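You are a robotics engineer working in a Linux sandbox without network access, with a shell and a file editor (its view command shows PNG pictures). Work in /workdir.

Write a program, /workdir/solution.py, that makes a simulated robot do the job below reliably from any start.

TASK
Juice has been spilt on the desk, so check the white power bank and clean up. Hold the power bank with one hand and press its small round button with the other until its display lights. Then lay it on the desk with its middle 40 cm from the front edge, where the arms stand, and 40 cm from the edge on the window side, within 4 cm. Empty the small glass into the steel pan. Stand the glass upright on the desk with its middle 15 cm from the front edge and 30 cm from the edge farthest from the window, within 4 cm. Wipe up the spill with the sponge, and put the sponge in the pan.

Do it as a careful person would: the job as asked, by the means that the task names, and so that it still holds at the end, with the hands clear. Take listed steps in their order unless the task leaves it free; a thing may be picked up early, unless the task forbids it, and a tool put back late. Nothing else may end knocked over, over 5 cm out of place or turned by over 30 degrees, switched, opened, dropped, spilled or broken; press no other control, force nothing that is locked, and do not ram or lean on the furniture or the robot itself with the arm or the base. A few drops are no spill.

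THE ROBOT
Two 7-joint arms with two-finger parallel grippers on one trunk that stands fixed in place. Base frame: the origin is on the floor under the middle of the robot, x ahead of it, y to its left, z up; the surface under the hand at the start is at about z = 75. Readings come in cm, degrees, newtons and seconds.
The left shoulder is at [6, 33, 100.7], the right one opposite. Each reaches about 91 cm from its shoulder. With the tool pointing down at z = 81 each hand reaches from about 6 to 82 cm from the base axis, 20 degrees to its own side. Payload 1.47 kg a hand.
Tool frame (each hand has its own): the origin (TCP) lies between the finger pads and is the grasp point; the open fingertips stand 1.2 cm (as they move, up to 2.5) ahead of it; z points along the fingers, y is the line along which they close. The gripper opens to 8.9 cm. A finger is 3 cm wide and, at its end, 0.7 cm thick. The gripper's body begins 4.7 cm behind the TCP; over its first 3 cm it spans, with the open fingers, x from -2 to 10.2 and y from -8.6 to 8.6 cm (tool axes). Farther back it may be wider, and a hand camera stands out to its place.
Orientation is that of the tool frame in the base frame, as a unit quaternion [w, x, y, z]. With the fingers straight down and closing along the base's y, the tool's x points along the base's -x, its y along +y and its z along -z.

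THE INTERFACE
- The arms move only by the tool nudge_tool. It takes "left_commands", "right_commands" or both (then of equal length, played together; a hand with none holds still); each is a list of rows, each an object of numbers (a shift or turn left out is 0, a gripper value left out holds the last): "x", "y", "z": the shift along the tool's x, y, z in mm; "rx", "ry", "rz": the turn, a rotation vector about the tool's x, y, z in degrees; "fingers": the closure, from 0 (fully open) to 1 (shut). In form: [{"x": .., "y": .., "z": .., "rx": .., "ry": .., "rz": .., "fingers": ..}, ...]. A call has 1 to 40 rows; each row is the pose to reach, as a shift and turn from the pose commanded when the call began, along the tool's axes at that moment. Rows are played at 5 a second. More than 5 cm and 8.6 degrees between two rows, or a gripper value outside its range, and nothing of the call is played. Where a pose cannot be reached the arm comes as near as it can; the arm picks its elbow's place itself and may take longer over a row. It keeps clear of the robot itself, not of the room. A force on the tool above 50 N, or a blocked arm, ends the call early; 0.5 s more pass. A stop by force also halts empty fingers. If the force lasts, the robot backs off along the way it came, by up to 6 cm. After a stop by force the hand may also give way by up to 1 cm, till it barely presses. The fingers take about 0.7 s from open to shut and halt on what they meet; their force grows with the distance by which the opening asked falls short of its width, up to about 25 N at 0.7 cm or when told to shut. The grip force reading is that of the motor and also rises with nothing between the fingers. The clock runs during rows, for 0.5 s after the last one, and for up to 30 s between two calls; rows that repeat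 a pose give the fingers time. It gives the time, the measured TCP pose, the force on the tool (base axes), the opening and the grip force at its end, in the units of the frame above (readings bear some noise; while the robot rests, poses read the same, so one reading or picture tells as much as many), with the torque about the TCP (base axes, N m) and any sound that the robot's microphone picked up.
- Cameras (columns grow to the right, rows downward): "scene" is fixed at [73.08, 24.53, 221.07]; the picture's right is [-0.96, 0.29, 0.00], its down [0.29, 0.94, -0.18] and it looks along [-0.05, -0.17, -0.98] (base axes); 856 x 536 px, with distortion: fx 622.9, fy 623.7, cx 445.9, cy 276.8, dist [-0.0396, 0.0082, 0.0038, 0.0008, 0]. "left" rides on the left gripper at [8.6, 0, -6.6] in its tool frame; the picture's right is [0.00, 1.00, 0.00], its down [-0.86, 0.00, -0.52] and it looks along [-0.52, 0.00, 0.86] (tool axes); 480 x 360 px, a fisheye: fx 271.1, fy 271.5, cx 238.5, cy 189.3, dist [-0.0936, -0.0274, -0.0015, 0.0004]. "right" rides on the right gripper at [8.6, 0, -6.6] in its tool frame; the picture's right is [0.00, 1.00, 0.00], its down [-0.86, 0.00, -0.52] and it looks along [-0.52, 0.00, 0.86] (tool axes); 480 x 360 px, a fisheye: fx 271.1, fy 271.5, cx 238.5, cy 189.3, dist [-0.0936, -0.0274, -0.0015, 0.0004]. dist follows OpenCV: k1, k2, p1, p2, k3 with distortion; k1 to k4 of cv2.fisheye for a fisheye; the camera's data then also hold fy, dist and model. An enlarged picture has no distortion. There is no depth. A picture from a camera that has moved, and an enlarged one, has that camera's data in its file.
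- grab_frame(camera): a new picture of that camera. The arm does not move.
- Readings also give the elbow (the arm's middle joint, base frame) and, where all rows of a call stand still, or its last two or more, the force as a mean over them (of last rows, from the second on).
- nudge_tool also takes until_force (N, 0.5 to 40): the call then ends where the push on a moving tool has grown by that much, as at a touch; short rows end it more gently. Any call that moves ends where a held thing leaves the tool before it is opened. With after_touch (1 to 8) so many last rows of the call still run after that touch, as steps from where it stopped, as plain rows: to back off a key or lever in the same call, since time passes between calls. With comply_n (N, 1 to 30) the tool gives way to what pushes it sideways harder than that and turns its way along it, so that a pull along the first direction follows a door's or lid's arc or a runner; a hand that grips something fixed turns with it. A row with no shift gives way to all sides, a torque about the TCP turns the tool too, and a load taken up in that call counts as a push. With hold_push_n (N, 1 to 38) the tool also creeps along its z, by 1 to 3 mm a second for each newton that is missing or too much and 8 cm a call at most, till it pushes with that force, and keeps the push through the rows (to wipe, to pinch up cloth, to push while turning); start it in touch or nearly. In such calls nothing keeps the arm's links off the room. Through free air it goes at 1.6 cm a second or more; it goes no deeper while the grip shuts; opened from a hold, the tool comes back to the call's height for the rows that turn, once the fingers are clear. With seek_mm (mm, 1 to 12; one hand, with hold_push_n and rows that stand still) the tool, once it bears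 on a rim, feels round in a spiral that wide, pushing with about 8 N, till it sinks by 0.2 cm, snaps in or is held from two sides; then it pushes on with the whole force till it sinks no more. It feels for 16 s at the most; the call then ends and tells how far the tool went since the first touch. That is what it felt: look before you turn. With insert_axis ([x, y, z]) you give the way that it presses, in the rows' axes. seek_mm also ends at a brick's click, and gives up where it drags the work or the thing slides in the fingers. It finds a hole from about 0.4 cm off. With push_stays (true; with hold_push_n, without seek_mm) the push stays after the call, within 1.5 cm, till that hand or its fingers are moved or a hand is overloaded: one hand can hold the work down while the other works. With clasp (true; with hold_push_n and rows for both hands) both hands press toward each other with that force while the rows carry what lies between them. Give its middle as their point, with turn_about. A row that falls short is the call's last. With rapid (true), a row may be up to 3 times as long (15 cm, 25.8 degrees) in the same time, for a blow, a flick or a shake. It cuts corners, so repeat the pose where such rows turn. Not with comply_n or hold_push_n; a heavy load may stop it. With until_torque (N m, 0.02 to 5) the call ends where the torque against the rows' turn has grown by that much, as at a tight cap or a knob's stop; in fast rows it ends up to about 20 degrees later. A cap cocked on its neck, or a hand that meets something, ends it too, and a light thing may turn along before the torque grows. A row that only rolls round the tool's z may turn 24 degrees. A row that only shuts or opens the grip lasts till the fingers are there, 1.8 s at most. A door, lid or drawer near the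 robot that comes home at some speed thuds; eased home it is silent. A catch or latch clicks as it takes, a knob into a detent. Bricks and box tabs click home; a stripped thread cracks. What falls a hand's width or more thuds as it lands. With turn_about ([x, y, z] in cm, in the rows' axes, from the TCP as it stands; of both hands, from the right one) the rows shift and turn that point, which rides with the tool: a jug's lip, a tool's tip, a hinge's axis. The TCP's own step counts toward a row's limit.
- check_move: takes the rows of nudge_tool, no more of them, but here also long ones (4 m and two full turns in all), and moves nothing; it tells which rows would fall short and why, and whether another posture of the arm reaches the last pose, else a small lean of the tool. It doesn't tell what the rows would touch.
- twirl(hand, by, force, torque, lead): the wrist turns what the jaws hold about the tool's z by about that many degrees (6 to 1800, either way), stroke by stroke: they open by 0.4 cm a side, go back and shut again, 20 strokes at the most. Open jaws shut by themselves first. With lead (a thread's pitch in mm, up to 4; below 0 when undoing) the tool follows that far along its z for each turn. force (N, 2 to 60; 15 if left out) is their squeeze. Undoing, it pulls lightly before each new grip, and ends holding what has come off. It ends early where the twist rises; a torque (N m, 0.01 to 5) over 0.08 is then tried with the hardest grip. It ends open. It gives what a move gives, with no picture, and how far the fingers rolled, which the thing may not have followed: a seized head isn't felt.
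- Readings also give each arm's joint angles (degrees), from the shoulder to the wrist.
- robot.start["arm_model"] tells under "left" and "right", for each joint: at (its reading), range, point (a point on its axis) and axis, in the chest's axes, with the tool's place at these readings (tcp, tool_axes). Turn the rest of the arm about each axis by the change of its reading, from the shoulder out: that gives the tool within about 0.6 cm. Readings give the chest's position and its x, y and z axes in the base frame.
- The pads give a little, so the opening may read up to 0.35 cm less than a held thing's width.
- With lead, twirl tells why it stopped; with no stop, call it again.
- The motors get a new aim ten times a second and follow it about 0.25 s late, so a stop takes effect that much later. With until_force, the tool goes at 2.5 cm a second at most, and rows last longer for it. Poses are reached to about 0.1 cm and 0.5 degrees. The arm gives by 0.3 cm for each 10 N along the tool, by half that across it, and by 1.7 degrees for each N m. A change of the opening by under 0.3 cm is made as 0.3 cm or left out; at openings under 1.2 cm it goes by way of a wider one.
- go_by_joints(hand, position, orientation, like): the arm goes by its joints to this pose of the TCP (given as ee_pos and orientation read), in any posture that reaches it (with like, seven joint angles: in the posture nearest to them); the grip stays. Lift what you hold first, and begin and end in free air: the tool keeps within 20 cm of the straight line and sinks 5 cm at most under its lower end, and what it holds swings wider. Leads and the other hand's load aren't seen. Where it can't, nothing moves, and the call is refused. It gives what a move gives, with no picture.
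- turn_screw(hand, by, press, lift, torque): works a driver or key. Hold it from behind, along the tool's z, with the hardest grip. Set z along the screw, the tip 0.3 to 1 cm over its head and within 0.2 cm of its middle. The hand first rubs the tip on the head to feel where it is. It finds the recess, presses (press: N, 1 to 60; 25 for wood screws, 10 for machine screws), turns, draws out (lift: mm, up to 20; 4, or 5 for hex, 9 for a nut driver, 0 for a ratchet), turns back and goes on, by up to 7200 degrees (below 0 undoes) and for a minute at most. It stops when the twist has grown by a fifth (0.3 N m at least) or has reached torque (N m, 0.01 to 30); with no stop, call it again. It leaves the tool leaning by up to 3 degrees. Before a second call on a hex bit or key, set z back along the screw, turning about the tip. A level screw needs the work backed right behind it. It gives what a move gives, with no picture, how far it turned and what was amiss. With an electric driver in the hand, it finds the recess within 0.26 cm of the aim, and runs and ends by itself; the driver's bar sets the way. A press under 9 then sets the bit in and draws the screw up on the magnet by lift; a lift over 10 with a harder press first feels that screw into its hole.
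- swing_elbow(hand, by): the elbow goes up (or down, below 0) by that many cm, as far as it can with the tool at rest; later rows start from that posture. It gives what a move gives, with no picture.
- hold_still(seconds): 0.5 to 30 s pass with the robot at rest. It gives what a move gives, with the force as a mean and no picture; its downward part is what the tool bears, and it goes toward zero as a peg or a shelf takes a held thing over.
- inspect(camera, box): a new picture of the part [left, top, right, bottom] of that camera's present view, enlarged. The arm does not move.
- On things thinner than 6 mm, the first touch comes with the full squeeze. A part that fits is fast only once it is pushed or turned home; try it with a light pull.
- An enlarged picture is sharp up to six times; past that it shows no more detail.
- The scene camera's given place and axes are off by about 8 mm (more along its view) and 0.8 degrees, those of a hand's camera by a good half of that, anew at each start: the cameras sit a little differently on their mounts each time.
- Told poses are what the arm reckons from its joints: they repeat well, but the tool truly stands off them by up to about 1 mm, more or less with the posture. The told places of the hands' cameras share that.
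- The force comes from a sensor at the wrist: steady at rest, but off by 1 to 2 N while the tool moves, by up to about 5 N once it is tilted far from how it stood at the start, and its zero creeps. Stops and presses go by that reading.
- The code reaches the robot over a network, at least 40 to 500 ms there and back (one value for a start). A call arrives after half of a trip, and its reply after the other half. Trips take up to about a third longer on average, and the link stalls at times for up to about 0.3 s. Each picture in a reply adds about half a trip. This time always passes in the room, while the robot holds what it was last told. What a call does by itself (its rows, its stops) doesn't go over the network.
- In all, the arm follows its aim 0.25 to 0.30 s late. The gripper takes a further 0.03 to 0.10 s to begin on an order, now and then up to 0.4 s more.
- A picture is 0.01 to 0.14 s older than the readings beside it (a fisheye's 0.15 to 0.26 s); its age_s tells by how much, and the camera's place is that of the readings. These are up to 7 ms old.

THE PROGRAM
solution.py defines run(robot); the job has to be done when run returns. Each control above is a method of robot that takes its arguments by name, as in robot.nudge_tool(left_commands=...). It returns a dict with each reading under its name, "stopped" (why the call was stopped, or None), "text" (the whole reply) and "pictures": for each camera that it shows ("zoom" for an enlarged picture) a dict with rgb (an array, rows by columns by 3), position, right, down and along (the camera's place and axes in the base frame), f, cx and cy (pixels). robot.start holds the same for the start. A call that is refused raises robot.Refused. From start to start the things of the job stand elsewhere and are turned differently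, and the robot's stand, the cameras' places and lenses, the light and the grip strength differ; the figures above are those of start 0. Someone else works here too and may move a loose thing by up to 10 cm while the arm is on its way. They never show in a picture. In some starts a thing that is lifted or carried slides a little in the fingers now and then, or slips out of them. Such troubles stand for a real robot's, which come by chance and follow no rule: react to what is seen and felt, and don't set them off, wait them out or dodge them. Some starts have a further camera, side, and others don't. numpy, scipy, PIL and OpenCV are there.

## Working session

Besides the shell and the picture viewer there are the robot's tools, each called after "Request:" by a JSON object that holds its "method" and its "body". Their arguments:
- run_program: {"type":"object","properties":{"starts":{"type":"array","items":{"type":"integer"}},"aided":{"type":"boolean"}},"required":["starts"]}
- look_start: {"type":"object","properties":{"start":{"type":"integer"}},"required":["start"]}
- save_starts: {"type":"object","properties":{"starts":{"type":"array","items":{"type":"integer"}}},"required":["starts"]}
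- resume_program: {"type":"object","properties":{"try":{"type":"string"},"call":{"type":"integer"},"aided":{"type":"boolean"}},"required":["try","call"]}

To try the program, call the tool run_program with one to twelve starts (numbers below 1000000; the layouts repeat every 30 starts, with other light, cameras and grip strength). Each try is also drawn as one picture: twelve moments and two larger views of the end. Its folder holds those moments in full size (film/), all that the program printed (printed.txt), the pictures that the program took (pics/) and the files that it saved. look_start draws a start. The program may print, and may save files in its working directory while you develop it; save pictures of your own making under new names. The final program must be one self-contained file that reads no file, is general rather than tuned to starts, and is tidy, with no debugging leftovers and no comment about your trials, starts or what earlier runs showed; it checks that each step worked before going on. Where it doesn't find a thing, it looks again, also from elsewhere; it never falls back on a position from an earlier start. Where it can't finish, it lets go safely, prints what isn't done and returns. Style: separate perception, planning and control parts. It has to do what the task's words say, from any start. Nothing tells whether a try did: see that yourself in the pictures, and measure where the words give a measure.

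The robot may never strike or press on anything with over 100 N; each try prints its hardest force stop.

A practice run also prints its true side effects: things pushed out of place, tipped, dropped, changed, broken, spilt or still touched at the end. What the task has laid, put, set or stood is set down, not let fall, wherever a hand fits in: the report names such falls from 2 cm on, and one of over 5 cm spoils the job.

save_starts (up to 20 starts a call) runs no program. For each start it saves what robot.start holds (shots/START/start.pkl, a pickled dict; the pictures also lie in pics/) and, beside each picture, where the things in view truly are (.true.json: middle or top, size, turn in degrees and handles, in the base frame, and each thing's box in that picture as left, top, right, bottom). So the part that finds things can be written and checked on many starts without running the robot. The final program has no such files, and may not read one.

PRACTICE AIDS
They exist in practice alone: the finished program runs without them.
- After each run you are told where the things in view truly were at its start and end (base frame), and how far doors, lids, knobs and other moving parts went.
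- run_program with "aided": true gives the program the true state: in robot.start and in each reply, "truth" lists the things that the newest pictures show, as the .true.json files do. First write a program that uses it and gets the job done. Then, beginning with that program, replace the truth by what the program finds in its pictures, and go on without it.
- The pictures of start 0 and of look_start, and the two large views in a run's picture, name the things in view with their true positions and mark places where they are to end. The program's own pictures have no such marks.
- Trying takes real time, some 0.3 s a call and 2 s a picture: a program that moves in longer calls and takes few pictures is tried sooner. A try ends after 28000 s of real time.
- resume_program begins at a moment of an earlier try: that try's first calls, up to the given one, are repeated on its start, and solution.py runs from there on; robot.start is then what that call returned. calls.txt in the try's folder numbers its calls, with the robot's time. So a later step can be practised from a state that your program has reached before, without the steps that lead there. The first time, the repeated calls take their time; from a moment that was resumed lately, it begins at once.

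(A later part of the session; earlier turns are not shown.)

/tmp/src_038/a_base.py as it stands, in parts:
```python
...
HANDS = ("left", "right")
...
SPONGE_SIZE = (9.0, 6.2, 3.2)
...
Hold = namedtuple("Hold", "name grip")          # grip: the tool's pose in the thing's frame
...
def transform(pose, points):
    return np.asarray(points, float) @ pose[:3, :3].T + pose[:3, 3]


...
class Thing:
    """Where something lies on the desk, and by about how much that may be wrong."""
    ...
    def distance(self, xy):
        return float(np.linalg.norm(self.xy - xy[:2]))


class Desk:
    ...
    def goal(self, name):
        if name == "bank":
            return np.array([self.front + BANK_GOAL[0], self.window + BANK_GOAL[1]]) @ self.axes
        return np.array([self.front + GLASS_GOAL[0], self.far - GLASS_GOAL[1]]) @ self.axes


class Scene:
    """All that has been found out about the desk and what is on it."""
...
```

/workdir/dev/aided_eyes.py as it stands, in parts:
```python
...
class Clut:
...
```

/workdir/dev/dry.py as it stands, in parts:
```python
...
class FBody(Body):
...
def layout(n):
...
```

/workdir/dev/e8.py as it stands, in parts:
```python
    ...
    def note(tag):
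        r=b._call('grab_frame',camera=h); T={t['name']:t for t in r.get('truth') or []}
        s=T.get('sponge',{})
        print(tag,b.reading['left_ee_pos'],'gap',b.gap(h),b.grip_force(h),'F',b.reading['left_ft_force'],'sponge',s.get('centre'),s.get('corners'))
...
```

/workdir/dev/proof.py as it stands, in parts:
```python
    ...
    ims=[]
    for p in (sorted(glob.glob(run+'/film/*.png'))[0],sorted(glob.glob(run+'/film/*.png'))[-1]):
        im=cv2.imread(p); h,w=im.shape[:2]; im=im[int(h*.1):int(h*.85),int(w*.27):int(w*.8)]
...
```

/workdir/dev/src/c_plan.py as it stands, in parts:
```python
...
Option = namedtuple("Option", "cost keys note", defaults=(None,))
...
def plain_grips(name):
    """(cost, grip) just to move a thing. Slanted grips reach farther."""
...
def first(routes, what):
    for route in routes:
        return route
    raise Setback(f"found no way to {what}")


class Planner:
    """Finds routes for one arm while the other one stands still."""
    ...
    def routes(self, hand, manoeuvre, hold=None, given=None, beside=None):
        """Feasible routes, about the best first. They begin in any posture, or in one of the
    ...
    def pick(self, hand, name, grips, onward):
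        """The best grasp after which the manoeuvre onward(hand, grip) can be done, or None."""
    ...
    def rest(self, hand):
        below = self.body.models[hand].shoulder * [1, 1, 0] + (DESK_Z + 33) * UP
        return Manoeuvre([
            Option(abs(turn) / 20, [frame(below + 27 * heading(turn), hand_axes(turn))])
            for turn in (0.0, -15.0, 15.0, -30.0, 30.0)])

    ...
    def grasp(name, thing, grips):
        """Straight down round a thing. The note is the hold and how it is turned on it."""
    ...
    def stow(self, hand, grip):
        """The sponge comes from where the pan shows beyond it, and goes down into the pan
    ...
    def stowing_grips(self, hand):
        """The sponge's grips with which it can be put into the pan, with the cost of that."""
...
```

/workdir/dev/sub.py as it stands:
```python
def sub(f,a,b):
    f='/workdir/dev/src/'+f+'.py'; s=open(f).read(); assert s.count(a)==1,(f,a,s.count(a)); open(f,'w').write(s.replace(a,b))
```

```bash
cd /workdir/dev; cat src/d_ctrl.py; cat dry.py; cat all.sh; cat build.sh; ls ../runs | tail -8
```

```text
# ======================================================================================
# Control: the robot's calls
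# ======================================================================================

class Body:
    """The robot with its latest readings. A move that goes wrong raises a Setback."""

    def __init__(self, robot):
        self.robot, self.reading = robot, robot.start
        self.models = {hand: ArmModel(robot.start, hand) for hand in HANDS}

    def pose(self, hand):
        w, x, y, z = self.reading[f"{hand}_orientation"]
        return frame(self.reading[f"{hand}_ee_pos"], Rotation.from_quat([x, y, z, w]).as_matrix())

    def posture(self, hand):
        return np.radians(self.reading[f"{hand}_joint angles"])

    def gap(self, hand):
        return max(0.0, self.reading[f"{hand}_finger_gap"])

    def grip_force(self, hand):
        return self.reading[f"{hand}_grasp_force"]

    def upward_force(self, hand):
        return self.reading[f"{hand}_ft_force"][2]

    def _call(self, control, **arguments):
        try:
            reply = getattr(self.robot, control)(**arguments)
        except self.robot.Refused as refusal:
            raise Refusal(f"{control} was refused: {refusal}") from refusal
        if "left_ee_pos" in reply:
            self.reading = reply
        return reply

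    def _rows(self, hand, poses):
        """The rows for these poses; their turn runs on unbroken past a half turn."""
        here, rows, turn = self.pose(hand), [], np.zeros(3)
        for pose in poses:
            shift = 10 * here[:3, :3].T @ (pose[:3, 3] - here[:3, 3])
            short = turn_between(here, pose)
            turns = np.outer([1.0, 1.0 - 360 / max(np.linalg.norm(short), 1.0)], short)
            turn = turns[np.linalg.norm(turns - turn, axis=1).argmin()]
            rows.append(dict(zip(("x", "y", "z", "rx", "ry", "rz"), map(float, (*shift, *turn)))))
        return {f"{hand}_commands": rows}

    def _check_arrival(self, hand, target):
        here = self.pose(hand)
        if (np.linalg.norm(here[:3, 3] - target[:3, 3]) > 1.2
                or np.linalg.norm(turn_between(here, target)) > 5):
            raise Setback(f"the {hand} hand fell short of its aim")

    def can_follow(self, hand, keys):
        poses = densify([self.pose(hand)] + keys, 30.0, 25.0)[1:41]
        return "fall short" not in self._call("check_move", **self._rows(hand, poses))["text"]

    def follow(self, hand, keys, step=2.5, turn=6.0):
        """Moves through the key poses, by at most that step and turn in each row."""
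        poses = densify([self.pose(hand)] + list(keys), step, turn)[1:]
        size = min(40, int(165 / turn))
        for index in range(0, len(poses), size):
            reply = self._call("nudge_tool", **self._rows(hand, poses[index:index + size]))
            if reply["stopped"]:
                raise Setback(f"the {hand} hand was stopped: {reply['stopped']}")
        self._check_arrival(hand, keys[-1])

    def feel(self, hand, target, force, step):
        """Moves toward the target till the push has grown by that force; tells if it has."""
        poses = densify([self.pose(hand), target], step, 3.0)[1:]
        for index in range(0, len(poses), 40):
            reply = self._call("nudge_tool", until_force=force,
                               **self._rows(hand, poses[index:index + 40]))
            if reply["stopped"] and "as much as was asked" not in reply["stopped"]:
                raise Setback(f"the {hand} hand was stopped: {reply['stopped']}")
            if reply["stopped"]:
                return True
        return False

    def rise(self, hand, height, step=1.5):
        self.follow(hand, [shifted(self.pose(hand), height * UP)], step)

    def set_gap(self, hand, gap, rows=1):
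        """Opens or shuts the fingers, in up to so many even steps that they can follow."""
        rows = max(1, min(rows, int(abs(gap - self.gap(hand)) / 0.35)))
        gaps = np.linspace(self.gap(hand), gap, rows + 1)[1:]
        closures = np.clip(1 - np.append(gaps, gap) / FULL_GAP, 0.0, 1.0)
        self._call("nudge_tool", **{f"{hand}_commands": [{"fingers": float(closure)}
                                                         for closure in closures]})

    def go(self, hand, posture, target=None):
        """Goes by the joints to a posture, or with it to the exact pose of the tool."""
        model = self.models[hand]
        target = model.forward(posture)[0][0] if target is None else target
        x, y, z, w = map(float, Rotation.from_matrix(target[:3, :3]).as_quat())
        reply = self._call("go_by_joints", hand=hand, position=target[:3, 3].tolist(),
                           orientation=[w, x, y, z], like=np.degrees(posture).tolist())
        if reply["stopped"]:
            raise Setback(f"the {hand} arm was stopped: {reply['stopped']}")
        self._check_arrival(hand, target)

    def raise_elbow(self, hand):
        self._call("swing_elbow", hand=hand, by=30.0)

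    def wait(self, seconds):
        self._call("hold_still", seconds=seconds)

    def picture(self, camera):
        return self._call("grab_frame", camera=camera)["pictures"][camera]


"""kinematic dry run of the whole job with perfect perception"""
import sys,pickle,json,time,glob,warnings; warnings.simplefilter('ignore')
for f in ('a_base','b_eyes','c_plan','d_ctrl','e_job'): exec(open(f'/workdir/dev/src/{f}.py').read())
src=open('/workdir/dev/plantest.py').read(); exec(src[src.index('class Clut'):src.index('def setup')])
np.set_printoptions(precision=1,suppress=True,linewidth=200)
class FBody(Body):
    def __init__(s,d,log):
        s.models={h:ArmModel(d,h) for h in HANDS}; s.q={h:np.radians(d[h+'_joint angles']) for h in HANDS}; s.g={h:FULL_GAP for h in HANDS}; s.log=log; s.press=0
    def posture(s,h): return s.q[h]
    def gap(s,h): return s.g[h]
    def pose(s,h): return s.models[h].forward(s.q[h])[0][0]
    def grip_force(s,h): return 10
    def upward_force(s,h): return s.press
    def can_follow(s,h,keys): return True
    def follow(s,h,keys,step=2.5,turn=6.0):
        for p in densify([s.pose(h)]+list(keys),2.5,6)[1:]: s.q[h]=s.models[h].solve(p[None],s.q[h][None],4)[0][0]
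        s.press=0; s._check_arrival(h,keys[-1])
    def feel(s,h,target,force,step):
        hold=s.scene.held[h]; hit=False
        if hold:
            z=(target@np.linalg.inv(hold.grip))[2,3]
            if z<DESK_Z: target=shifted(target,(DESK_Z-z)*UP); hit=True
        s.follow(h,[target]); s.press=7*hit; return hit
    def set_gap(s,h,gap,rows=1):
        s.g[h]=gap
        if gap==0:
            p=s.pose(h)[:3,3]
            for n,w in (('bank',6.6),('glass',5.5)):
                if p[2]<81 and s.scene.things[n].distance(p)<4: s.g[h]=w
        hold=s.scene.held[h]
        if hold and gap==STOW_GAPS[0]:
            L=s.pose(h)@np.linalg.inv(hold.grip); tl=lambda R: np.degrees(np.arccos(-R[2,2]))
            s.log.append('stow %s d%.1f grip%.0f hand%.0f fall %.1f'%(h[0],s.scene.things['pan'].distance(s.models[h].shoulder),tl(hold.grip),tl(s.pose(h)),transform(L,[0,0,1.6])[2]-77.1))
    def go(s,h,posture,target=None): s.q[h]=np.array(posture)
    def raise_elbow(s,h): s.q[h]=s.models[h].elbow_raised(s.q[h]); s.log.append('swing')
    def wait(s,t):
        for h,hold in s.scene.held.items():
            if hold and hold.name=='sponge':
                L=s.pose(h)@np.linalg.inv(hold.grip); s.log.append('edge %.1f'%(transform(L,[[4.5,0,0],[-4.5,0,0]])[:,2].min()-75.5))
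    def picture(s,c): return None
class FEyes(Eyes):
    def view(s,h,p): return None
    def sees(s,v,n): return True
    def survey(s,v): s.scene.desk,s.scene.clutter,s.scene.things=s.world; return True
    def refine_hold(s,v,h): return True
    def display_is_lit(s,v,h): return True
    def glass_is_empty(s,v): return s.job.poured
    def sponge_is_in_pan(s,v): return s.scene.things['sponge'].distance(s.scene.things['pan'].xy)<2
    def is_clean(s,v): return True
    def sponge_came_along(s,a,b,h): return False
def layout(n):
    d=pickle.load(open(f'/workdir/shots/{n%30}/start.pkl','rb'))
    if n<30:
        T=truth(n); top=T['repair desk']['top']; desk=Desk(top[0]-43.2,top[1]-60,top[1]+60)
        c=np.array(T['sponge']['corners']); e=max([c[1]-c[0],c[2]-c[1]],key=np.linalg.norm); pan=np.array(T['spare pan']['top'])
        return d,desk,dict(bank=Thing(T['power bank']['centre'],T['power bank']['yaw']+180),glass=Thing(T['small glass']['centre']),sponge=Thing(T['sponge']['centre'],azimuth(e)),
          pan=Thing(pan,azimuth(np.array(T['milk pan']['centre'])-pan)),spill=Thing([desk.front+14,top[1]-7]))
    r=np.random.default_rng(n); f=r.choice([24,29,34,34,39]); cy=r.choice([-15,-10,-5,-5,0,0,5]); desk=Desk(f,cy-60,cy+60); cl=Clut(desk)
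    box=dict(pan=(24,57,-1,21),bank=(6,38,-47,-1),sponge=(5,32,-8,30),glass=(5,40,14,56))
    while True:
        th={'spill':Thing([f+14,cy-7])}
        for k,(a,b,c,e) in box.items(): th[k]=Thing([f+r.uniform(a,b),cy+r.uniform(c,e)],r.uniform(-180,180))
        sc=Scene(); sc.things=th; P=Planner(None,sc); ok=th['pan'].distance(np.array([6,33]))<89.2
        for k in box:
            S=np.array(SPHERES[k]); c=transform(th[k].frame,S[:,:3]); c[:,2]=75.2
            ok&=(P._from_things(c,(k,))-S[:,3]).min()>2.5 and (cl.distances(c)[0]-S[:,3]).min()>1 and (cl.distances(c)[1]-S[:,3]).min()>1 and desk.inset(c)[0].min()>0
        S=np.array(SPHERES['pan']); c=transform(th['pan'].frame,S[:,:3])
        for k,w in (('glass',5),('bank',9)): ok&=(np.linalg.norm(c[:,:2]-desk.goal(k),axis=1)-S[:,3]).min()>w
        ok&=th['sponge'].distance(desk.goal('glass'))>9
        if ok: return d,desk,th
def one(n):
    d,desk,things=layout(n); log=[]; job=Job.__new__(Job); start={k:(t.xy.round(0),round(t.yaw)) for k,t in things.items()}
    Body0,Eyes0=Body,Eyes; globals().update(Body=lambda r:FBody(d,log),Eyes=FEyes,print=lambda t:log.append(t.upper() if 'is done' not in t else 'ok'))
    try:
        job.__init__(None); job.body.scene=job.scene; job.eyes.job=job; job.eyes.world=(desk,Clut(desk),things)
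        l0=job.lay_ready; job.lay_ready=lambda h,g:(log.append('shift-'+job.scene.held[h].name),l0(h,g))
        t0=time.process_time(); job.do()
    finally: globals().update(Body=Body0,Eyes=Eyes0); del globals()['print']
    bad=any(l.isupper() for l in log)
    print(n,'%.0fs'%(time.process_time()-t0),'; '.join(log),*([desk.front,desk.window+60,start] if bad else []),flush=True)
if __name__=='__main__':
    for n in map(int,sys.argv[1:]): one(n)
cd /workdir; python3 dev/proof.py $1; cp /tmp/a.png /tmp/disp.png; python3 dev/pans.py $1; cp /tmp/a.png /tmp/pans.png; python3 dev/glasses.py $1; cp /tmp/a.png /tmp/glass.png
python3 - <<'Q'
import cv2,numpy as np
def w(f,W,crop=None):
    im=cv2.imread(f); im=im[:crop] if crop else im
    return cv2.resize(im,(W,int(im.shape[0]*W/im.shape[1])),interpolation=cv2.INTER_AREA)
cv2.imwrite('/tmp/p1.png',np.vstack([w('/tmp/disp.png',1200),w('/tmp/pans.png',1200),w('/tmp/glass.png',1200)]))
cv2.imwrite('/tmp/p2.png',np.vstack([w('/tmp/b.png',1320),w('/tmp/c.png',1320,584)]))
Q
#!/bin/bash
# build.sh [dev]  -> /workdir/solution.py
cd /workdir/dev
python3 - "$@" <<'P'
import sys
parts=[open(f'src/{n}.py').read().rstrip('\n')+'\n' for n in ('a_base','b_eyes','c_plan','d_ctrl','e_job')]
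if 'dev' in sys.argv: parts.append(open('devlog.py').read())
open('/workdir/solution.py','w').write('\n\n'.join(parts))
P
python3 -m py_compile /workdir/solution.py && wc -l /workdir/solution.py
038_start472
038_start473
038_start474
038_start475
038_start476
038_start477
038_start478
038_start479
```

```bash
cd /workdir/dev; cat > /tmp/far.py <<'E'
import sys
sys.argv=['x']
exec(open('/workdir/dev/dry.py').read().split("if __name__")[0])
d,desk,things=layout(21); log=[]
body=FBody(d,log); scene=Scene(); body.scene=scene
scene.desk,scene.clutter,scene.things=desk,Clut(desk),things
P=Planner(body,scene)
print(things['pan'].xy, things['pan'].yaw)
for hand in HANDS:
  print(hand, things['pan'].distance(body.models[hand].shoulder))
  for cost,grip in plain_grips('sponge')[:6]:
    m=P.stow(hand,grip); m=m._replace(touches=m.touches+('sponge',))
    tl=lambda R: np.degrees(np.arccos(-R[2,2]))
    print(' grip',round(tl(grip)),'options',len(m.options))
    for r in islice(P.routes(hand,m,Hold('sponge',grip)),4):
        L=r.note[0]@np.linalg.inv(grip); L1=r.note[1]@np.linalg.inv(grip)
        print('    cost %.2f hand %.0f edge %.2f fall %.2f'%(r.cost,tl(r.note[0]),transform(L,[[4.5,0,0],[-4.5,0,0]])[:,2].min()-75.5,transform(L1,[0,0,1.6])[2]-77.1))
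E
python3 /tmp/far.py; cat ../runs/038_start471/printed.txt | tail; ls ../runs/038_start471 ../runs/038_start471/pics | head -80
```

```text
[91.   6.6] -176.18592516570965
left 88.97666813833838
 grip 0 options 189
 grip 18 options 186
 grip 30 options 185
    cost 25.15 hand 50 edge 0.36 fall 2.50
    cost 25.15 hand 50 edge 0.36 fall 2.50
    cost 27.04 hand 50 edge 0.36 fall 2.60
    cost 27.04 hand 50 edge 0.36 fall 2.60
 grip 42 options 182
    cost 20.70 hand 52 edge 0.84 fall 2.20
    cost 20.70 hand 52 edge 0.84 fall 2.20
    cost 23.52 hand 52 edge 0.94 fall 2.40
    cost 23.52 hand 52 edge 0.94 fall 2.40
 grip 52 options 153
    cost 17.90 hand 48 edge 0.99 fall 2.00
    cost 17.90 hand 48 edge 0.99 fall 2.00
    cost 22.24 hand 52 edge 1.50 fall 2.20
    cost 22.24 hand 52 edge 1.50 fall 2.20
 grip 62 options 139
    cost 18.66 hand 52 edge 0.64 fall 2.10
    cost 18.66 hand 52 edge 0.64 fall 2.10
    cost 42.49 hand 58 edge 2.59 fall 3.00
    cost 57.42 hand 62 edge 3.30 fall 3.40
right 93.76443539530327
 grip 0 options 189
 grip 18 options 185
 grip 30 options 185
 grip 42 options 182
 grip 52 options 153
 grip 62 options 139
The job is done.
../runs/038_start471:
calls.txt
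film
film.png
pics
printed.txt
solution.py

../runs/038_start471/pics:
000_left.json
000_left.png
000_right.json
000_right.png
000_scene.json
000_scene.png
000_side.json
000_side.png
001_left.json
001_left.png
002_right.json
002_right.png
006_left.json
006_left.png
011_right.json
011_right.png
015_right.json
015_right.png
017_right.json
017_right.png
021_right.json
021_right.png
033_left.json
033_left.png
040_left.json
040_left.png
057_right.json
057_right.png
061_left.json
061_left.png
063_left.json
063_left.png
066_left.json
066_left.png
069_left.json
069_left.png
080_left.json
080_left.png
098_left.json
098_left.png
101_left.json
101_left.png
104_right.json
104_right.png
108_left.json
108_left.png
111_left.json
111_left.png
115_left.json
115_left.png
136_left.json
136_left.png
142_left.json
142_left.png
146_left.json
146_left.png
158_left.json
158_left.png
160_left.json
160_left.png
165_left.json
165_left.png
168_right.json
168_right.png
171_left.json
171_left.png
173_left.json
173_left.png
```

```bash
cd /workdir/dev; cp src/c_plan.py /tmp/c_plan_tweak.py; cp /tmp/src_038/c_plan.py src/c_plan.py
(python3 dry.py $(seq 0 14) > /tmp/d0a.txt &  python3 dry.py $(seq 15 29) > /tmp/d0b.txt; wait); cat /tmp/d0a.txt /tmp/d0b.txt > /tmp/d0.txt; cp /tmp/c_plan_tweak.py src/c_plan.py; cat /tmp/d0.txt
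```

```text
0 6s edge 0.4; stow l d61.8 grip0 hand0 fall 0.4; ok
1 8s edge 0.1; stow l d71.1 grip0 hand4 fall 0.4; ok
2 6s edge 0.4; stow l d64.9 grip0 hand0 fall 0.4; ok
3 8s edge 0.8; stow l d87.7 grip52 hand48 fall 1.6; ok
4 5s edge 0.7; stow l d85.9 grip42 hand42 fall 1.1; ok
5 5s edge 0.1; stow l d83.0 grip30 hand34 fall 0.8; ok
6 5s edge 0.1; stow l d80.6 grip30 hand26 fall 0.4; ok
7 5s edge 0.4; stow l d77.9 grip18 hand18 fall 0.4; ok
8 5s edge 0.4; stow l d59.2 grip0 handnan fall 0.4; ok
9 6s edge 0.4; stow l d75.9 grip18 hand18 fall 0.4; ok
10 5s edge 0.1; stow l d73.4 grip18 hand14 fall 0.4; ok
11 6s edge 0.4; stow r d66.7 grip0 hand0 fall 0.4; ok
12 5s swing; edge 0.1; stow r d78.0 grip18 hand22 fall 0.4; ok
13 5s edge 0.4; stow l d58.2 grip0 hand0 fall 0.4; ok
14 9s swing; SETBACK: FOUND NO WAY TO REACH THE PAN.; edge 0.4; stow l d76.8 grip18 hand18 fall 0.4; ok 29.0 0.0 {'bank': (array([ 42., -47.]), 12), 'glass': (array([69., 19.]), 0), 'sponge': (array([35., 18.]), 125), 'pan': (array([77.,  3.]), -1), 'spill': (array([43., -7.]), 0)}
15 6s edge 0.4; stow l d82.3 grip30 hand30 fall 1.0; ok
16 6s shift-bank; edge 0.4; stow l d77.0 grip18 hand18 fall 0.4; ok
17 5s edge 0.8; stow l d86.1 grip52 hand48 fall 1.6; ok
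18 5s edge 0.1; stow l d79.4 grip18 hand22 fall 0.4; ok
19 5s edge 0.1; stow l d70.2 grip0 hand4 fall 0.4; ok
20 6s edge 0.4; stow l d58.2 grip0 hand0 fall 0.4; ok
21 8s swing; swing; edge 1.0; stow l d89.0 grip52 hand48 fall 2.0; ok
22 5s edge 0.4; stow l d65.0 grip0 hand0 fall 0.4; ok
23 6s edge 0.4; stow l d81.5 grip30 hand30 fall 0.4; ok
24 5s edge 0.1; stow l d79.6 grip30 hand26 fall 0.4; ok
25 5s edge 0.1; stow l d75.1 grip18 hand14 fall 0.4; ok
26 5s edge 0.4; stow l d80.8 grip30 hand30 fall 1.0; ok
27 5s shift-bank; edge 0.2; stow l d85.1 grip42 hand38 fall 1.1; ok
28 6s edge -0.4; stow l d72.5 grip30 hand20 fall 0.4; ok
29 5s edge 0.1; stow l d80.0 grip30 hand26 fall 0.4; ok
```

```bash
cd /workdir/dev; cp /tmp/src_038/c_plan.py src/c_plan.py; python3 - <<'E'
from sub import sub
sub('c_plan',"(42.0, 0.1, 3.8), (52.0, 0.7, 3.9))]","(42.0, 0.1, 3.8), (52.0, 0.7, 3.9), (62.0, 0.7, 3.9))]")
sub('c_plan',"""                cost = abs(turn) / 90 + abs(pitch) / 12 + short + rises[1] ** 3
                options.append(Option(cost, keys, lowest))
""","""                edge = rises[0] - SPONGE_SIZE[0] / 2 * np.sin(np.radians(abs(pitch)))
                cost = abs(turn) / 90 + abs(pitch) / 12 + short + rises[1] ** 3
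                options.append(Option(cost + 10 * max(0.0, edge - DIP_HEIGHT), keys, lowest))
""")
sub('c_plan',"""RIM_ROOM = 0.82 ""","""DIP_HEIGHT = 0.6        # above the pan's floor, where the sponge's edge reaches the juice
RIM_ROOM = 0.82 """)
E
(python3 dry.py $(seq 0 14) > /tmp/d1a.txt &  python3 dry.py $(seq 15 29) > /tmp/d1b.txt; wait); cat /tmp/d1a.txt /tmp/d1b.txt > /tmp/d1.txt; diff <(cut -d' ' -f1,3- /tmp/d0.txt | cut -c1-110) <(cut -d' ' -f1,3- /tmp/d1.txt | cut -c1-110)
```

```text
4,5c4,5
< 3 edge 0.8; stow l d87.7 grip52 hand48 fall 1.6; ok
< 4 edge 0.7; stow l d85.9 grip42 hand42 fall 1.1; ok
---
> 3 edge 0.4; stow l d87.7 grip62 hand52 fall 1.6; ok
> 4 edge -0.2; stow l d85.9 grip52 hand42 fall 1.1; ok
```

```bash
cd /workdir/dev; cat > /tmp/far2.py <<'E'
import sys
sys.argv=['x']
exec(open('/workdir/dev/dry.py').read().split("if __name__")[0])
d,desk,things=layout(21); log=[]
body=FBody(d,log); scene=Scene(); body.scene=scene
scene.desk,scene.clutter,scene.things=desk,Clut(desk),things
things['glass']=Thing(desk.goal('glass')); things['bank']=Thing(desk.goal('bank'),90)
P=Planner(body,scene)
for h in HANDS: body.q[h]=first(P.routes(h,P.rest(h)),'').start
print({k:(t.xy,round(t.yaw)) for k,t in things.items()})
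tl=lambda R: np.degrees(np.arccos(-R[2,2]))
hand='left'
for cost,grip in P.stowing_grips(hand):
    r=P.pick(hand,'sponge',[(cost,grip)],P.wipe)
    g=next(P.routes(hand,P.grasp('sponge',things['sponge'],[(cost,grip)])),None)
    print('grip %.0f cost %.1f'%(tl(grip),cost), g and round(g.cost,1), r and round(r.cost,1))
E
python3 /tmp/far2.py
```

```text
{'bank': (array([ 74., -25.]), 90), 'glass': (array([49., 25.]), 0), 'sponge': (array([61.6, 12.6]), 119), 'pan': (array([91. ,  6.6]), -176), 'spill': (array([ 48., -12.]), 0)}
grip 30 cost 25.9 29.5 29.9
grip 30 cost 25.9 26.2 26.6
grip 42 cost 23.9 None None
grip 42 cost 23.9 24.4 24.9
grip 52 cost 22.3 None None
grip 52 cost 22.3 22.9 23.5
grip 62 cost 20.7 None None
grip 62 cost 20.7 24.4 25.2
```

```bash
cd /workdir; ls runs/038_start471/film; tail -30 runs/038_start471/calls.txt | cut -c1-170; ls runs/038_start471/pics | tail -12
```

```text
00_0s.png
01_20s.png
02_39s.png
03_57s.png
04_81s.png
05_106s.png
06_129s.png
07_155s.png
08_183s.png
09_216s.png
10_254s.png
11_284s.png
114 235.5 s grab_frame
115 237.6 s swing_elbow
116 237.9 s check_move
117 239.2 s nudge_tool
118 239.3 s grab_frame
119 241.1 s nudge_tool
120 248.4 s nudge_tool
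121 253.0 s hold_still
122 254.3 s nudge_tool
123 256.4 s nudge_tool
124 257.3 s nudge_tool
125 258.6 s nudge_tool
126 260.1 s nudge_tool
127 261.8 s nudge_tool
128 261.9 s grab_frame
129 263.5 s nudge_tool
130 263.6 s grab_frame
131 264.8 s nudge_tool
132 267.2 s nudge_tool
133 268.9 s go_by_joints
134 269.1 s grab_frame
135 271.9 s go_by_joints
136 274.1 s go_by_joints
137 274.3 s grab_frame
138 276.6 s go_by_joints
139 278.7 s go_by_joints
140 278.9 s grab_frame
141 281.6 s go_by_joints
142 281.7 s grab_frame
143 284.4 s go_by_joints
158_left.json
158_left.png
160_left.json
160_left.png
165_left.json
165_left.png
168_right.json
168_right.png
171_left.json
171_left.png
173_left.json
173_left.png
```

View /workdir/runs/038_start471/film.png

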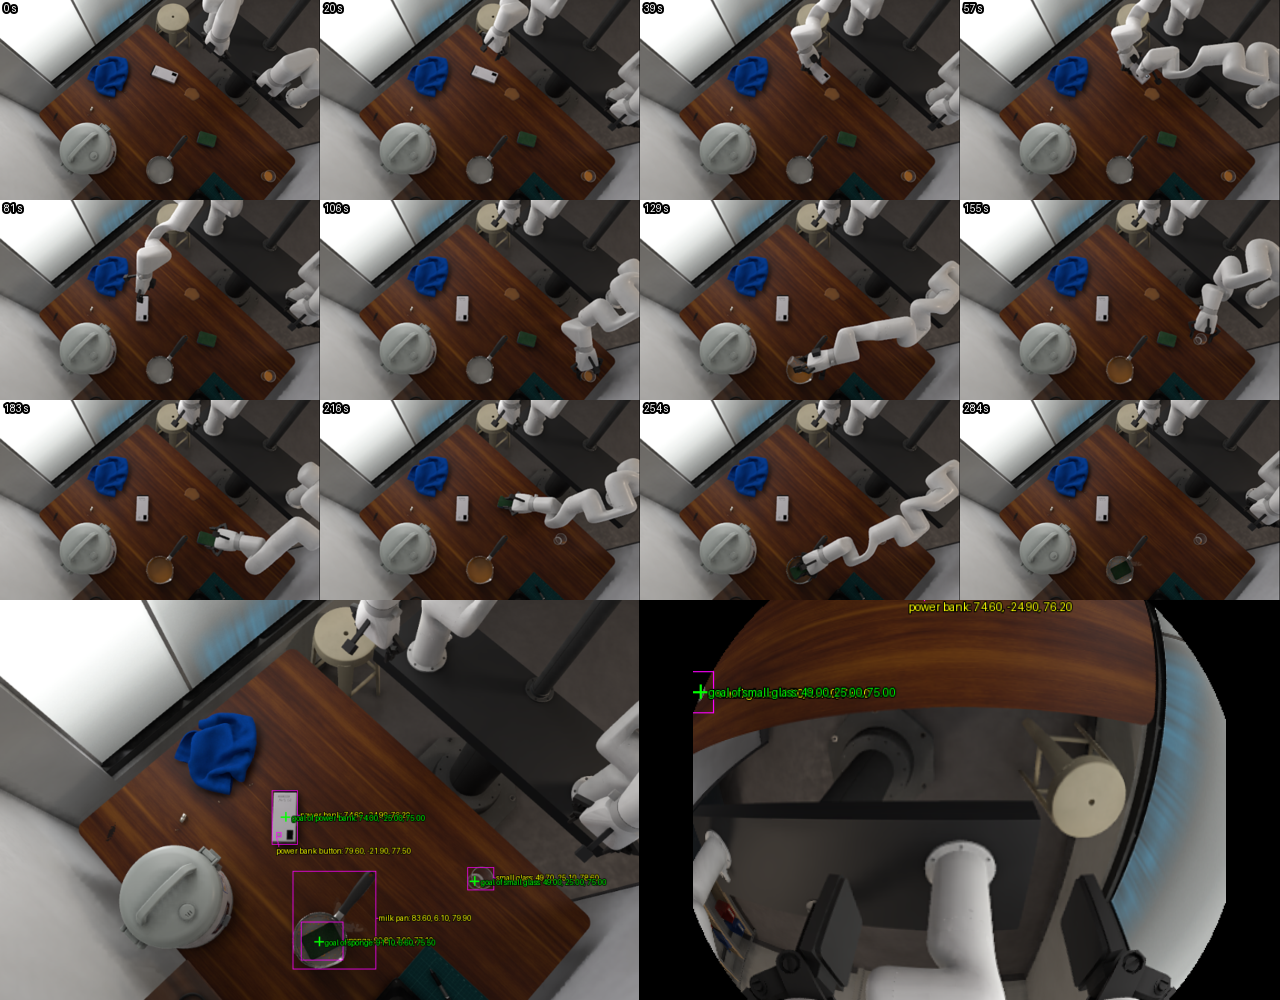

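```bash
cd /workdir/dev; python3 - <<'E'
from sub import sub
sub('c_plan',"cost + 10 * max(0.0, edge - DIP_HEIGHT)","cost + 20 * max(0.0, edge - DIP_HEIGHT)")
E
(python3 dry.py $(seq 0 14) > /tmp/d1a.txt &  python3 dry.py $(seq 15 29) > /tmp/d1b.txt; wait); cat /tmp/d1a.txt /tmp/d1b.txt > /tmp/d1.txt; diff <(cut -d' ' -f1,3- /tmp/d0.txt | cut -c1-110) <(cut -d' ' -f1,3- /tmp/d1.txt | cut -c1-110); cat devlog.py; ./build.sh dev
```

```text
4,5c4,5
< 3 edge 0.8; stow l d87.7 grip52 hand48 fall 1.6; ok
< 4 edge 0.7; stow l d85.9 grip42 hand42 fall 1.1; ok
---
> 3 edge 0.4; stow l d87.7 grip62 hand52 fall 1.6; ok
> 4 edge -0.2; stow l d85.9 grip52 hand42 fall 1.1; ok
22c22
< 21 swing; swing; edge 1.0; stow l d89.0 grip52 hand48 fall 2.0; ok
---
> 21 edge 0.6; stow l d89.0 grip62 hand52 fall 2.1; ok
# ---- dev logging ----
import pickle as _pk, sys as _sys, traceback as _tb
_LOG=[]; _TXT=open('trace.txt','w'); _JOB=[None]
def _say(*a): print(*a,file=_TXT,flush=True)
_call0=Body._call
def _where():
    return '>'.join(f.name for f in _tb.extract_stack() if f.name in vars(Job) and f.name not in('do','attempt','go','view','lead_in'))
def _call(self,control,**k):
    try: r=_call0(self,control,**k)
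    except Setback as e: _say(_where(),control,'REFUSED',e); raise
    self.n=getattr(self,'n',0)+1
    if '_truth' in globals(): _truth(r)
    if 'heard' in r['text']:
        _say('   HEARD',r['text'][r['text'].index('heard'):][:60].split('\n')[0])
        if 'CLICK' in globals() and 'click' in r['text']: CLICK[0]+=1
    if control=='grab_frame':
        p=dict(r['pictures'][k['camera']]); p['png']=cv2.imencode('.png',p.pop('rgb'))[1]; sc=_JOB[0].scene
        _LOG.append(dict(n=self.n,where=_where(),cam=k['camera'],pic=p,truth=r.get('truth'),reading={a:b for a,b in self.reading.items() if a.startswith(('left','right','time'))},
          held={h:v and (v.name,v.grip) for h,v in sc.held.items()},things={n:(t.xy.copy(),t.yaw) for n,t in sc.things.items()},desk=sc.desk and vars(sc.desk)))
        _say(self.n,_where(),'PIC',k['camera'],len(_LOG)-1)
    elif control=='check_move':
        if 'fall short' in r['text']: _say(self.n,_where(),'check',r['text'][:200])
    else:
        h=k.get('hand') or ('left' if 'left_commands' in k else 'right'); R=self.reading
        _say(self.n,_where(),control[:5],h[0],'t',R['time_s'],R[h+'_ee_pos'],'F',R[h+'_ft_force'],'gap',R[h+'_finger_gap'],R[h+'_grasp_force'],'q',[round(v) for v in R[h+'_joint angles']],(r.get('stopped') or '')[:90])
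    return r
Body._call=_call
def run(robot):
    job=Job(robot); _JOB[0]=job
    try: job.do()
    except Exception: _tb.print_exc(file=_sys.stdout)
    st={k:v for k,v in robot.start.items()}
    _pk.dump(dict(start=st,log=_LOG),open('log.pkl','wb')); print('sim time',job.body.reading['time_s'],'calls',job.body.n,'pics',len(_LOG))
_cl0=Eyes.sponge_came_along
def _cl(self,before,after,hand):
    near = after.covered(self.body.pose(hand)[None, :3, 3], [4.5]); g=self.scene.held[hand].grip
    a = [int((view.cues["foam"][near] > 0.15).sum()) for view in (before, after)]
    print('foam',a,round(a[1]/max(1,a[0]),2),'tilt',round(np.degrees(np.arccos(min(1,-g[2,2])))),'hand tilt',round(np.degrees(np.arccos(min(1,-self.body.pose(hand)[2,2])))))
    return _cl0(self,before,after,hand)
Eyes.sponge_came_along=_cl
_go0=Body.go
def _go(self,hand,posture,target=None):
    try: return _go0(self,hand,posture,target)
    except Setback as e:
        if 'refused' in str(e): print('REFUSED',hand,np.degrees(self.posture(hand)).round(1).tolist(),np.degrees(posture).round(1).tolist(),'other',np.degrees(self.posture(other(hand))).round(1).tolist())
        raise
Body.go=_go
1828 /workdir/solution.py
```

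Request:
{"method": "run_program", "body": {"starts": [471,321,441,3,4,17]}}

```text
start 471: the program ran to its end; ended at 285 s after 141 calls; force stops 0; side effects: none; picture: runs/039_start471/film.png
truly, at the start (base frame, cm): power bank middle [51.4, -31.0, 76.2], turned -66.0 degrees; power bank button middle [50.4, -25.3, 77.5], slid to -0.0 (shut 0.0, open 0.1); repair desk top [77.2, -5.0, 75.0], turned -90.0 degrees; small glass middle [53.4, 47.7, 78.6], turned -68.0 degrees; milk pan middle [83.5, 6.1, 79.9], turned -173.0 degrees; sponge middle [61.6, 12.6, 76.6]; spare pan top [91.0, 6.6, 75.5], turned -173.0 degrees
truly, at the end (base frame, cm): power bank middle [74.6, -24.7, 76.2], turned -120.0 degrees; power bank button middle [78.6, -20.5, 77.5], slid to -0.0 (shut 0.0, open 0.1); repair desk top [77.2, -5.0, 75.0], turned -90.0 degrees; small glass middle [49.5, 25.0, 78.6], turned -7.0 degrees; milk pan middle [83.5, 6.1, 79.9], turned -173.0 degrees; sponge middle [90.2, 6.8, 77.1]; spare pan top [91.0, 6.6, 75.5], turned -173.0 degrees
truly, parts that move: power bank button slides from 0 (shut) to 1 (open) mm: -0 at the start, -0 to 0.4 on the way, -0 at the end; lid latch turns from 0 (shut) to 60 (open) degrees: -0 at the start, -0 to -0 on the way, -0 at the end; cook lever slides from 0 (shut) to 12 (open) mm: -0 at the start, -0 to -0 on the way, -0 at the end; rice cooker lid turns from 0 (shut) to 93 (open) degrees: -0 at the start, -0 to -0 on the way, -0 at the end; pen button slides from 0 (shut) to 5 (open) mm: -0 at the start, -0 to -0 on the way, -0 at the end
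foam [15178, 12632] 0.83 tilt 62 hand tilt 52
The job is done.
sim time 284.7 calls 141 pics 29

start 321: the program ran to its end; ended at 344 s after 145 calls; force stops 0; side effects: none; picture: runs/039_start321/film.png
truly, at the start (base frame, cm): power bank middle [51.4, -31.1, 76.2], turned -66.0 degrees; repair desk top [77.2, -5.0, 75.0], turned -90.0 degrees; small glass middle [53.4, 47.7, 78.6], turned -68.0 degrees; milk pan middle [83.5, 6.1, 79.9], turned -173.0 degrees; sponge middle [61.6, 12.6, 76.6]; spare pan top [91.0, 6.6, 75.5], turned -173.0 degrees
truly, at the end (base frame, cm): power bank middle [74.1, -25.3, 76.2], turned -119.0 degrees; power bank button middle [78.1, -21.0, 77.5], slid to -0.0 (shut 0.0, open 0.1); repair desk top [77.2, -5.0, 75.0], turned -90.0 degrees; small glass middle [49.1, 24.8, 78.6], turned -98.0 degrees; milk pan middle [83.5, 6.1, 79.9], turned -173.0 degrees; sponge middle [90.5, 6.7, 77.1]; spare pan top [91.0, 6.6, 75.5], turned -173.0 degrees
truly, parts that move: power bank button slides from 0 (shut) to 1 (open) mm: -0 at the start, -0 to 0.6 on the way, -0 at the end; lid latch turns from 0 (shut) to 60 (open) degrees: -0 at the start, -0 to -0 on the way, -0 at the end; cook lever slides from 0 (shut) to 12 (open) mm: -0 at the start, -0 to -0 on the way, -0 at the end; rice cooker lid turns from 0 (shut) to 93 (open) degrees: -0 at the start, -0 to -0 on the way, -0 at the end; pen button slides from 0 (shut) to 5 (open) mm: -0 at the start, -0 to -0 on the way, -0 at the end
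foam [15812, 12679] 0.8 tilt 62 hand tilt 52
The job is done.
sim time 343.4 calls 145 pics 32

start 441: the program ran to its end; ended at 288 s after 138 calls; force stops 0; side effects: none; picture: runs/039_start441/film.png
truly, at the start (base frame, cm): power bank middle [51.4, -31.1, 76.2], turned -66.0 degrees; power bank button middle [50.4, -25.3, 77.5], slid to -0.0 (shut 0.0, open 0.1); repair desk top [77.2, -5.0, 75.0], turned -90.0 degrees; small glass middle [53.4, 47.7, 78.6], turned -68.0 degrees; milk pan middle [83.5, 6.1, 79.9], turned -173.0 degrees; sponge middle [61.6, 12.6, 76.6]; spare pan top [91.0, 6.6, 75.5], turned -173.0 degrees
truly, at the end (base frame, cm): power bank middle [74.3, -25.0, 76.2], turned -136.0 degrees; power bank button middle [79.3, -22.1, 77.5], slid to -0.0 (shut 0.0, open 0.1); repair desk top [77.2, -5.0, 75.0], turned -90.0 degrees; small glass middle [49.5, 24.9, 78.6], turned -98.0 degrees; milk pan middle [83.5, 6.1, 79.9], turned -173.0 degrees; sponge middle [91.4, 6.5, 77.1]; spare pan top [91.0, 6.6, 75.5], turned -173.0 degrees
truly, parts that move: power bank button slides from 0 (shut) to 1 (open) mm: -0 at the start, -0 to 0.4 on the way, -0 at the end; lid latch turns from 0 (shut) to 60 (open) degrees: -0 at the start, -0 to -0 on the way, -0 at the end; cook lever slides from 0 (shut) to 12 (open) mm: -0 at the start, -0 to -0 on the way, -0 at the end; rice cooker lid turns from 0 (shut) to 93 (open) degrees: -0 at the start, -0 to -0 on the way, -0 at the end; pen button slides from 0 (shut) to 5 (open) mm: -0 at the start, -0 to -0 on the way, -0 at the end
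foam [18470, 14668] 0.79 tilt 30 hand tilt 50
The job is done.
sim time 287.4 calls 138 pics 29

start 3: the program ran to its end; ended at 279 s after 143 calls; force stops 0; side effects: none; picture: runs/039_start3/film.png
truly, at the start (base frame, cm): power bank middle [46.1, -39.6, 76.2], turned 178.0 degrees; repair desk top [82.2, 0.0, 75.0], turned -90.0 degrees; small glass middle [44.9, 31.0, 78.6], turned -178.0 degrees; milk pan middle [95.6, 11.7, 79.9], turned 42.0 degrees; sponge middle [65.1, -4.6, 76.6]; spare pan top [89.8, 7.0, 75.5], turned 42.0 degrees
truly, at the end (base frame, cm): power bank middle [79.5, -21.0, 76.2], turned -134.0 degrees; power bank button middle [84.5, -17.9, 77.5], slid to -0.0 (shut 0.0, open 0.1); repair desk top [82.2, 0.0, 75.0], turned -90.0 degrees; small glass middle [54.8, 29.7, 78.6], turned -179.0 degrees; milk pan middle [95.6, 11.7, 79.9], turned 42.0 degrees; sponge middle [89.7, 7.1, 77.1]; spare pan top [89.8, 7.0, 75.5], turned 42.0 degrees
truly, parts that move: power bank button slides from 0 (shut) to 1 (open) mm: -0 at the start, -0 to 0.7 on the way, -0 at the end; lid latch turns from 0 (shut) to 60 (open) degrees: -0 at the start, -0 to -0 on the way, -0 at the end; rice cooker lid turns from 0 (shut) to 93 (open) degrees: -0 at the start, -0 to -0 on the way, -0 at the end; cook lever slides from 0 (shut) to 12 (open) mm: -0 at the start, -0 to -0 on the way, -0 at the end; pen button slides from 0 (shut) to 5 (open) mm: -0 at the start, -0 to -0 on the way, -0 at the end
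foam [18941, 15568] 0.82 tilt 62 hand tilt 52
The job is done.
sim time 278.9 calls 143 pics 29

start 4: the program ran to its end; ended at 309 s after 156 calls; force stops 0; side effects: none; picture: runs/039_start4/film.png
truly, at the start (base frame, cm): power bank middle [59.8, -16.6, 76.2], turned 8.0 degrees; power bank button middle [54.1, -16.0, 77.5], slid to -0.0 (shut 0.0, open 0.1); repair desk top [77.2, 0.0, 75.0], turned -90.0 degrees; small glass middle [56.5, 17.4, 78.6], turned 154.0 degrees; milk pan middle [96.9, 16.7, 79.9], turned 22.0 degrees; sponge middle [39.8, 27.6, 76.6]; spare pan top [89.8, 14.2, 75.5], turned 22.0 degrees
truly, at the end (base frame, cm): power bank middle [74.6, -20.1, 76.2], turned -135.0 degrees; power bank button middle [79.6, -17.1, 77.5], slid to -0.0 (shut 0.0, open 0.1); repair desk top [77.2, 0.0, 75.0], turned -90.0 degrees; small glass middle [49.5, 29.7, 78.6], turned -80.0 degrees; milk pan middle [96.9, 16.7, 79.9], turned 22.0 degrees; sponge middle [89.7, 14.2, 77.1]; spare pan top [89.8, 14.2, 75.5], turned 22.0 degrees
truly, parts that move: power bank button slides from 0 (shut) to 1 (open) mm: -0 at the start, -0 to 0.2 on the way, -0 at the end; lid latch turns from 0 (shut) to 60 (open) degrees: -0 at the start, -0 to -0 on the way, -0 at the end; cook lever slides from 0 (shut) to 12 (open) mm: -0 at the start, -0 to -0 on the way, -0 at the end; rice cooker lid turns from 0 (shut) to 93 (open) degrees: -0 at the start, -0 to -0 on the way, -0 at the end; pen button slides from 0 (shut) to 5 (open) mm: -0 at the start, -0 to -0 on the way, -0 at the end
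Setback: the right hand was stopped: stopped in row 5 (right hand): the held thing left the tool; the commanded pose is now the measured one.
foam [21230, 16374] 0.77 tilt 52 hand tilt 42
The job is done.
sim time 308.4 calls 156 pics 32

start 17: the program ran to its end; ended at 325 s after 147 calls; force stops 0; side effects: none; picture: runs/039_start17/film.png
truly, at the start (base frame, cm): power bank middle [40.4, -29.9, 76.2], turned -34.0 degrees; repair desk top [72.2, -5.0, 75.0], turned -90.0 degrees; small glass middle [35.4, 38.0, 78.6], turned -9.0 degrees; milk pan middle [86.1, 8.9, 79.9], turned 93.0 degrees; sponge middle [59.0, -8.0, 76.6]; spare pan top [86.1, 1.4, 75.5], turned 93.0 degrees
truly, at the end (base frame, cm): power bank middle [69.4, -25.7, 76.2], turned -120.0 degrees; power bank button middle [73.4, -21.5, 77.5], slid to -0.0 (shut 0.0, open 0.1); repair desk top [72.2, -5.0, 75.0], turned -90.0 degrees; small glass middle [44.8, 24.3, 78.6], turned -54.0 degrees; milk pan middle [86.1, 8.9, 79.9], turned 93.0 degrees; sponge middle [85.7, 1.4, 77.1]; spare pan top [86.1, 1.4, 75.5], turned 93.0 degrees
truly, parts that move: power bank button slides from 0 (shut) to 1 (open) mm: -0 at the start, -0 to 0.3 on the way, -0 at the end; lid latch turns from 0 (shut) to 60 (open) degrees: -0 at the start, -0 to -0 on the way, -0 at the end; rice cooker lid turns from 0 (shut) to 93 (open) degrees: -0 at the start, -0 to -0 on the way, -0 at the end; cook lever slides from 0 (shut) to 12 (open) mm: -0 at the start, -0 to -0 on the way, -0 at the end; pen button slides from 0 (shut) to 5 (open) mm: -0 at the start, -0 to -0 on the way, -0 at the end
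foam [19842, 15696] 0.79 tilt 52 hand tilt 42
The job is done.
sim time 324.5 calls 147 pics 31
```

```bash
cd /workdir; cat dev/pans.py; python3 dev/pans.py 039; cp /tmp/a.png /tmp/pans.png; python3 - <<'E'
import cv2,glob,numpy as np
ims=[]
for d in sorted(glob.glob('/workdir/runs/039_*')):
    f=sorted(glob.glob(d+'/film/*.png'))[-1]; im=cv2.imread(f); print(d,im.shape)
    im=cv2.resize(im,(640,400)); cv2.putText(im,d[-8:],(5,20),0,.7,(0,255,255),2); ims.append(im)
cv2.imwrite('/tmp/e.png',np.vstack([np.hstack(ims[i:i+2]) for i in (0,2,4)]))
E
```

```text
import cv2,glob,numpy as np,os,sys
ims=[]
for pat in sys.argv[1:]:
  for run in sorted(glob.glob('runs/'+pat+'_start*'),key=lambda r:int(r.split('start')[1])):
    p=sorted(glob.glob(run+'/pics/*.png'))[-1]
    im=cv2.imread(p); im=np.clip(im*(150/np.percentile(im,90)),0,255).astype(np.uint8); im=im[20:290,105:375]; cv2.putText(im,run[5:].replace('_start',' '),(4,16),0,0.5,(0,255,0),1); ims.append(im)
while len(ims)%6: ims.append(ims[0]*0)
cv2.imwrite('/tmp/a.png',np.vstack([np.hstack(ims[i:i+6]) for i in range(0,len(ims),6)]))
/workdir/runs/039_start17 (400, 640, 3)
/workdir/runs/039_start3 (400, 640, 3)
/workdir/runs/039_start321 (400, 640, 3)
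/workdir/runs/039_start4 (400, 640, 3)
/workdir/runs/039_start441 (400, 640, 3)
/workdir/runs/039_start471 (400, 640, 3)
```

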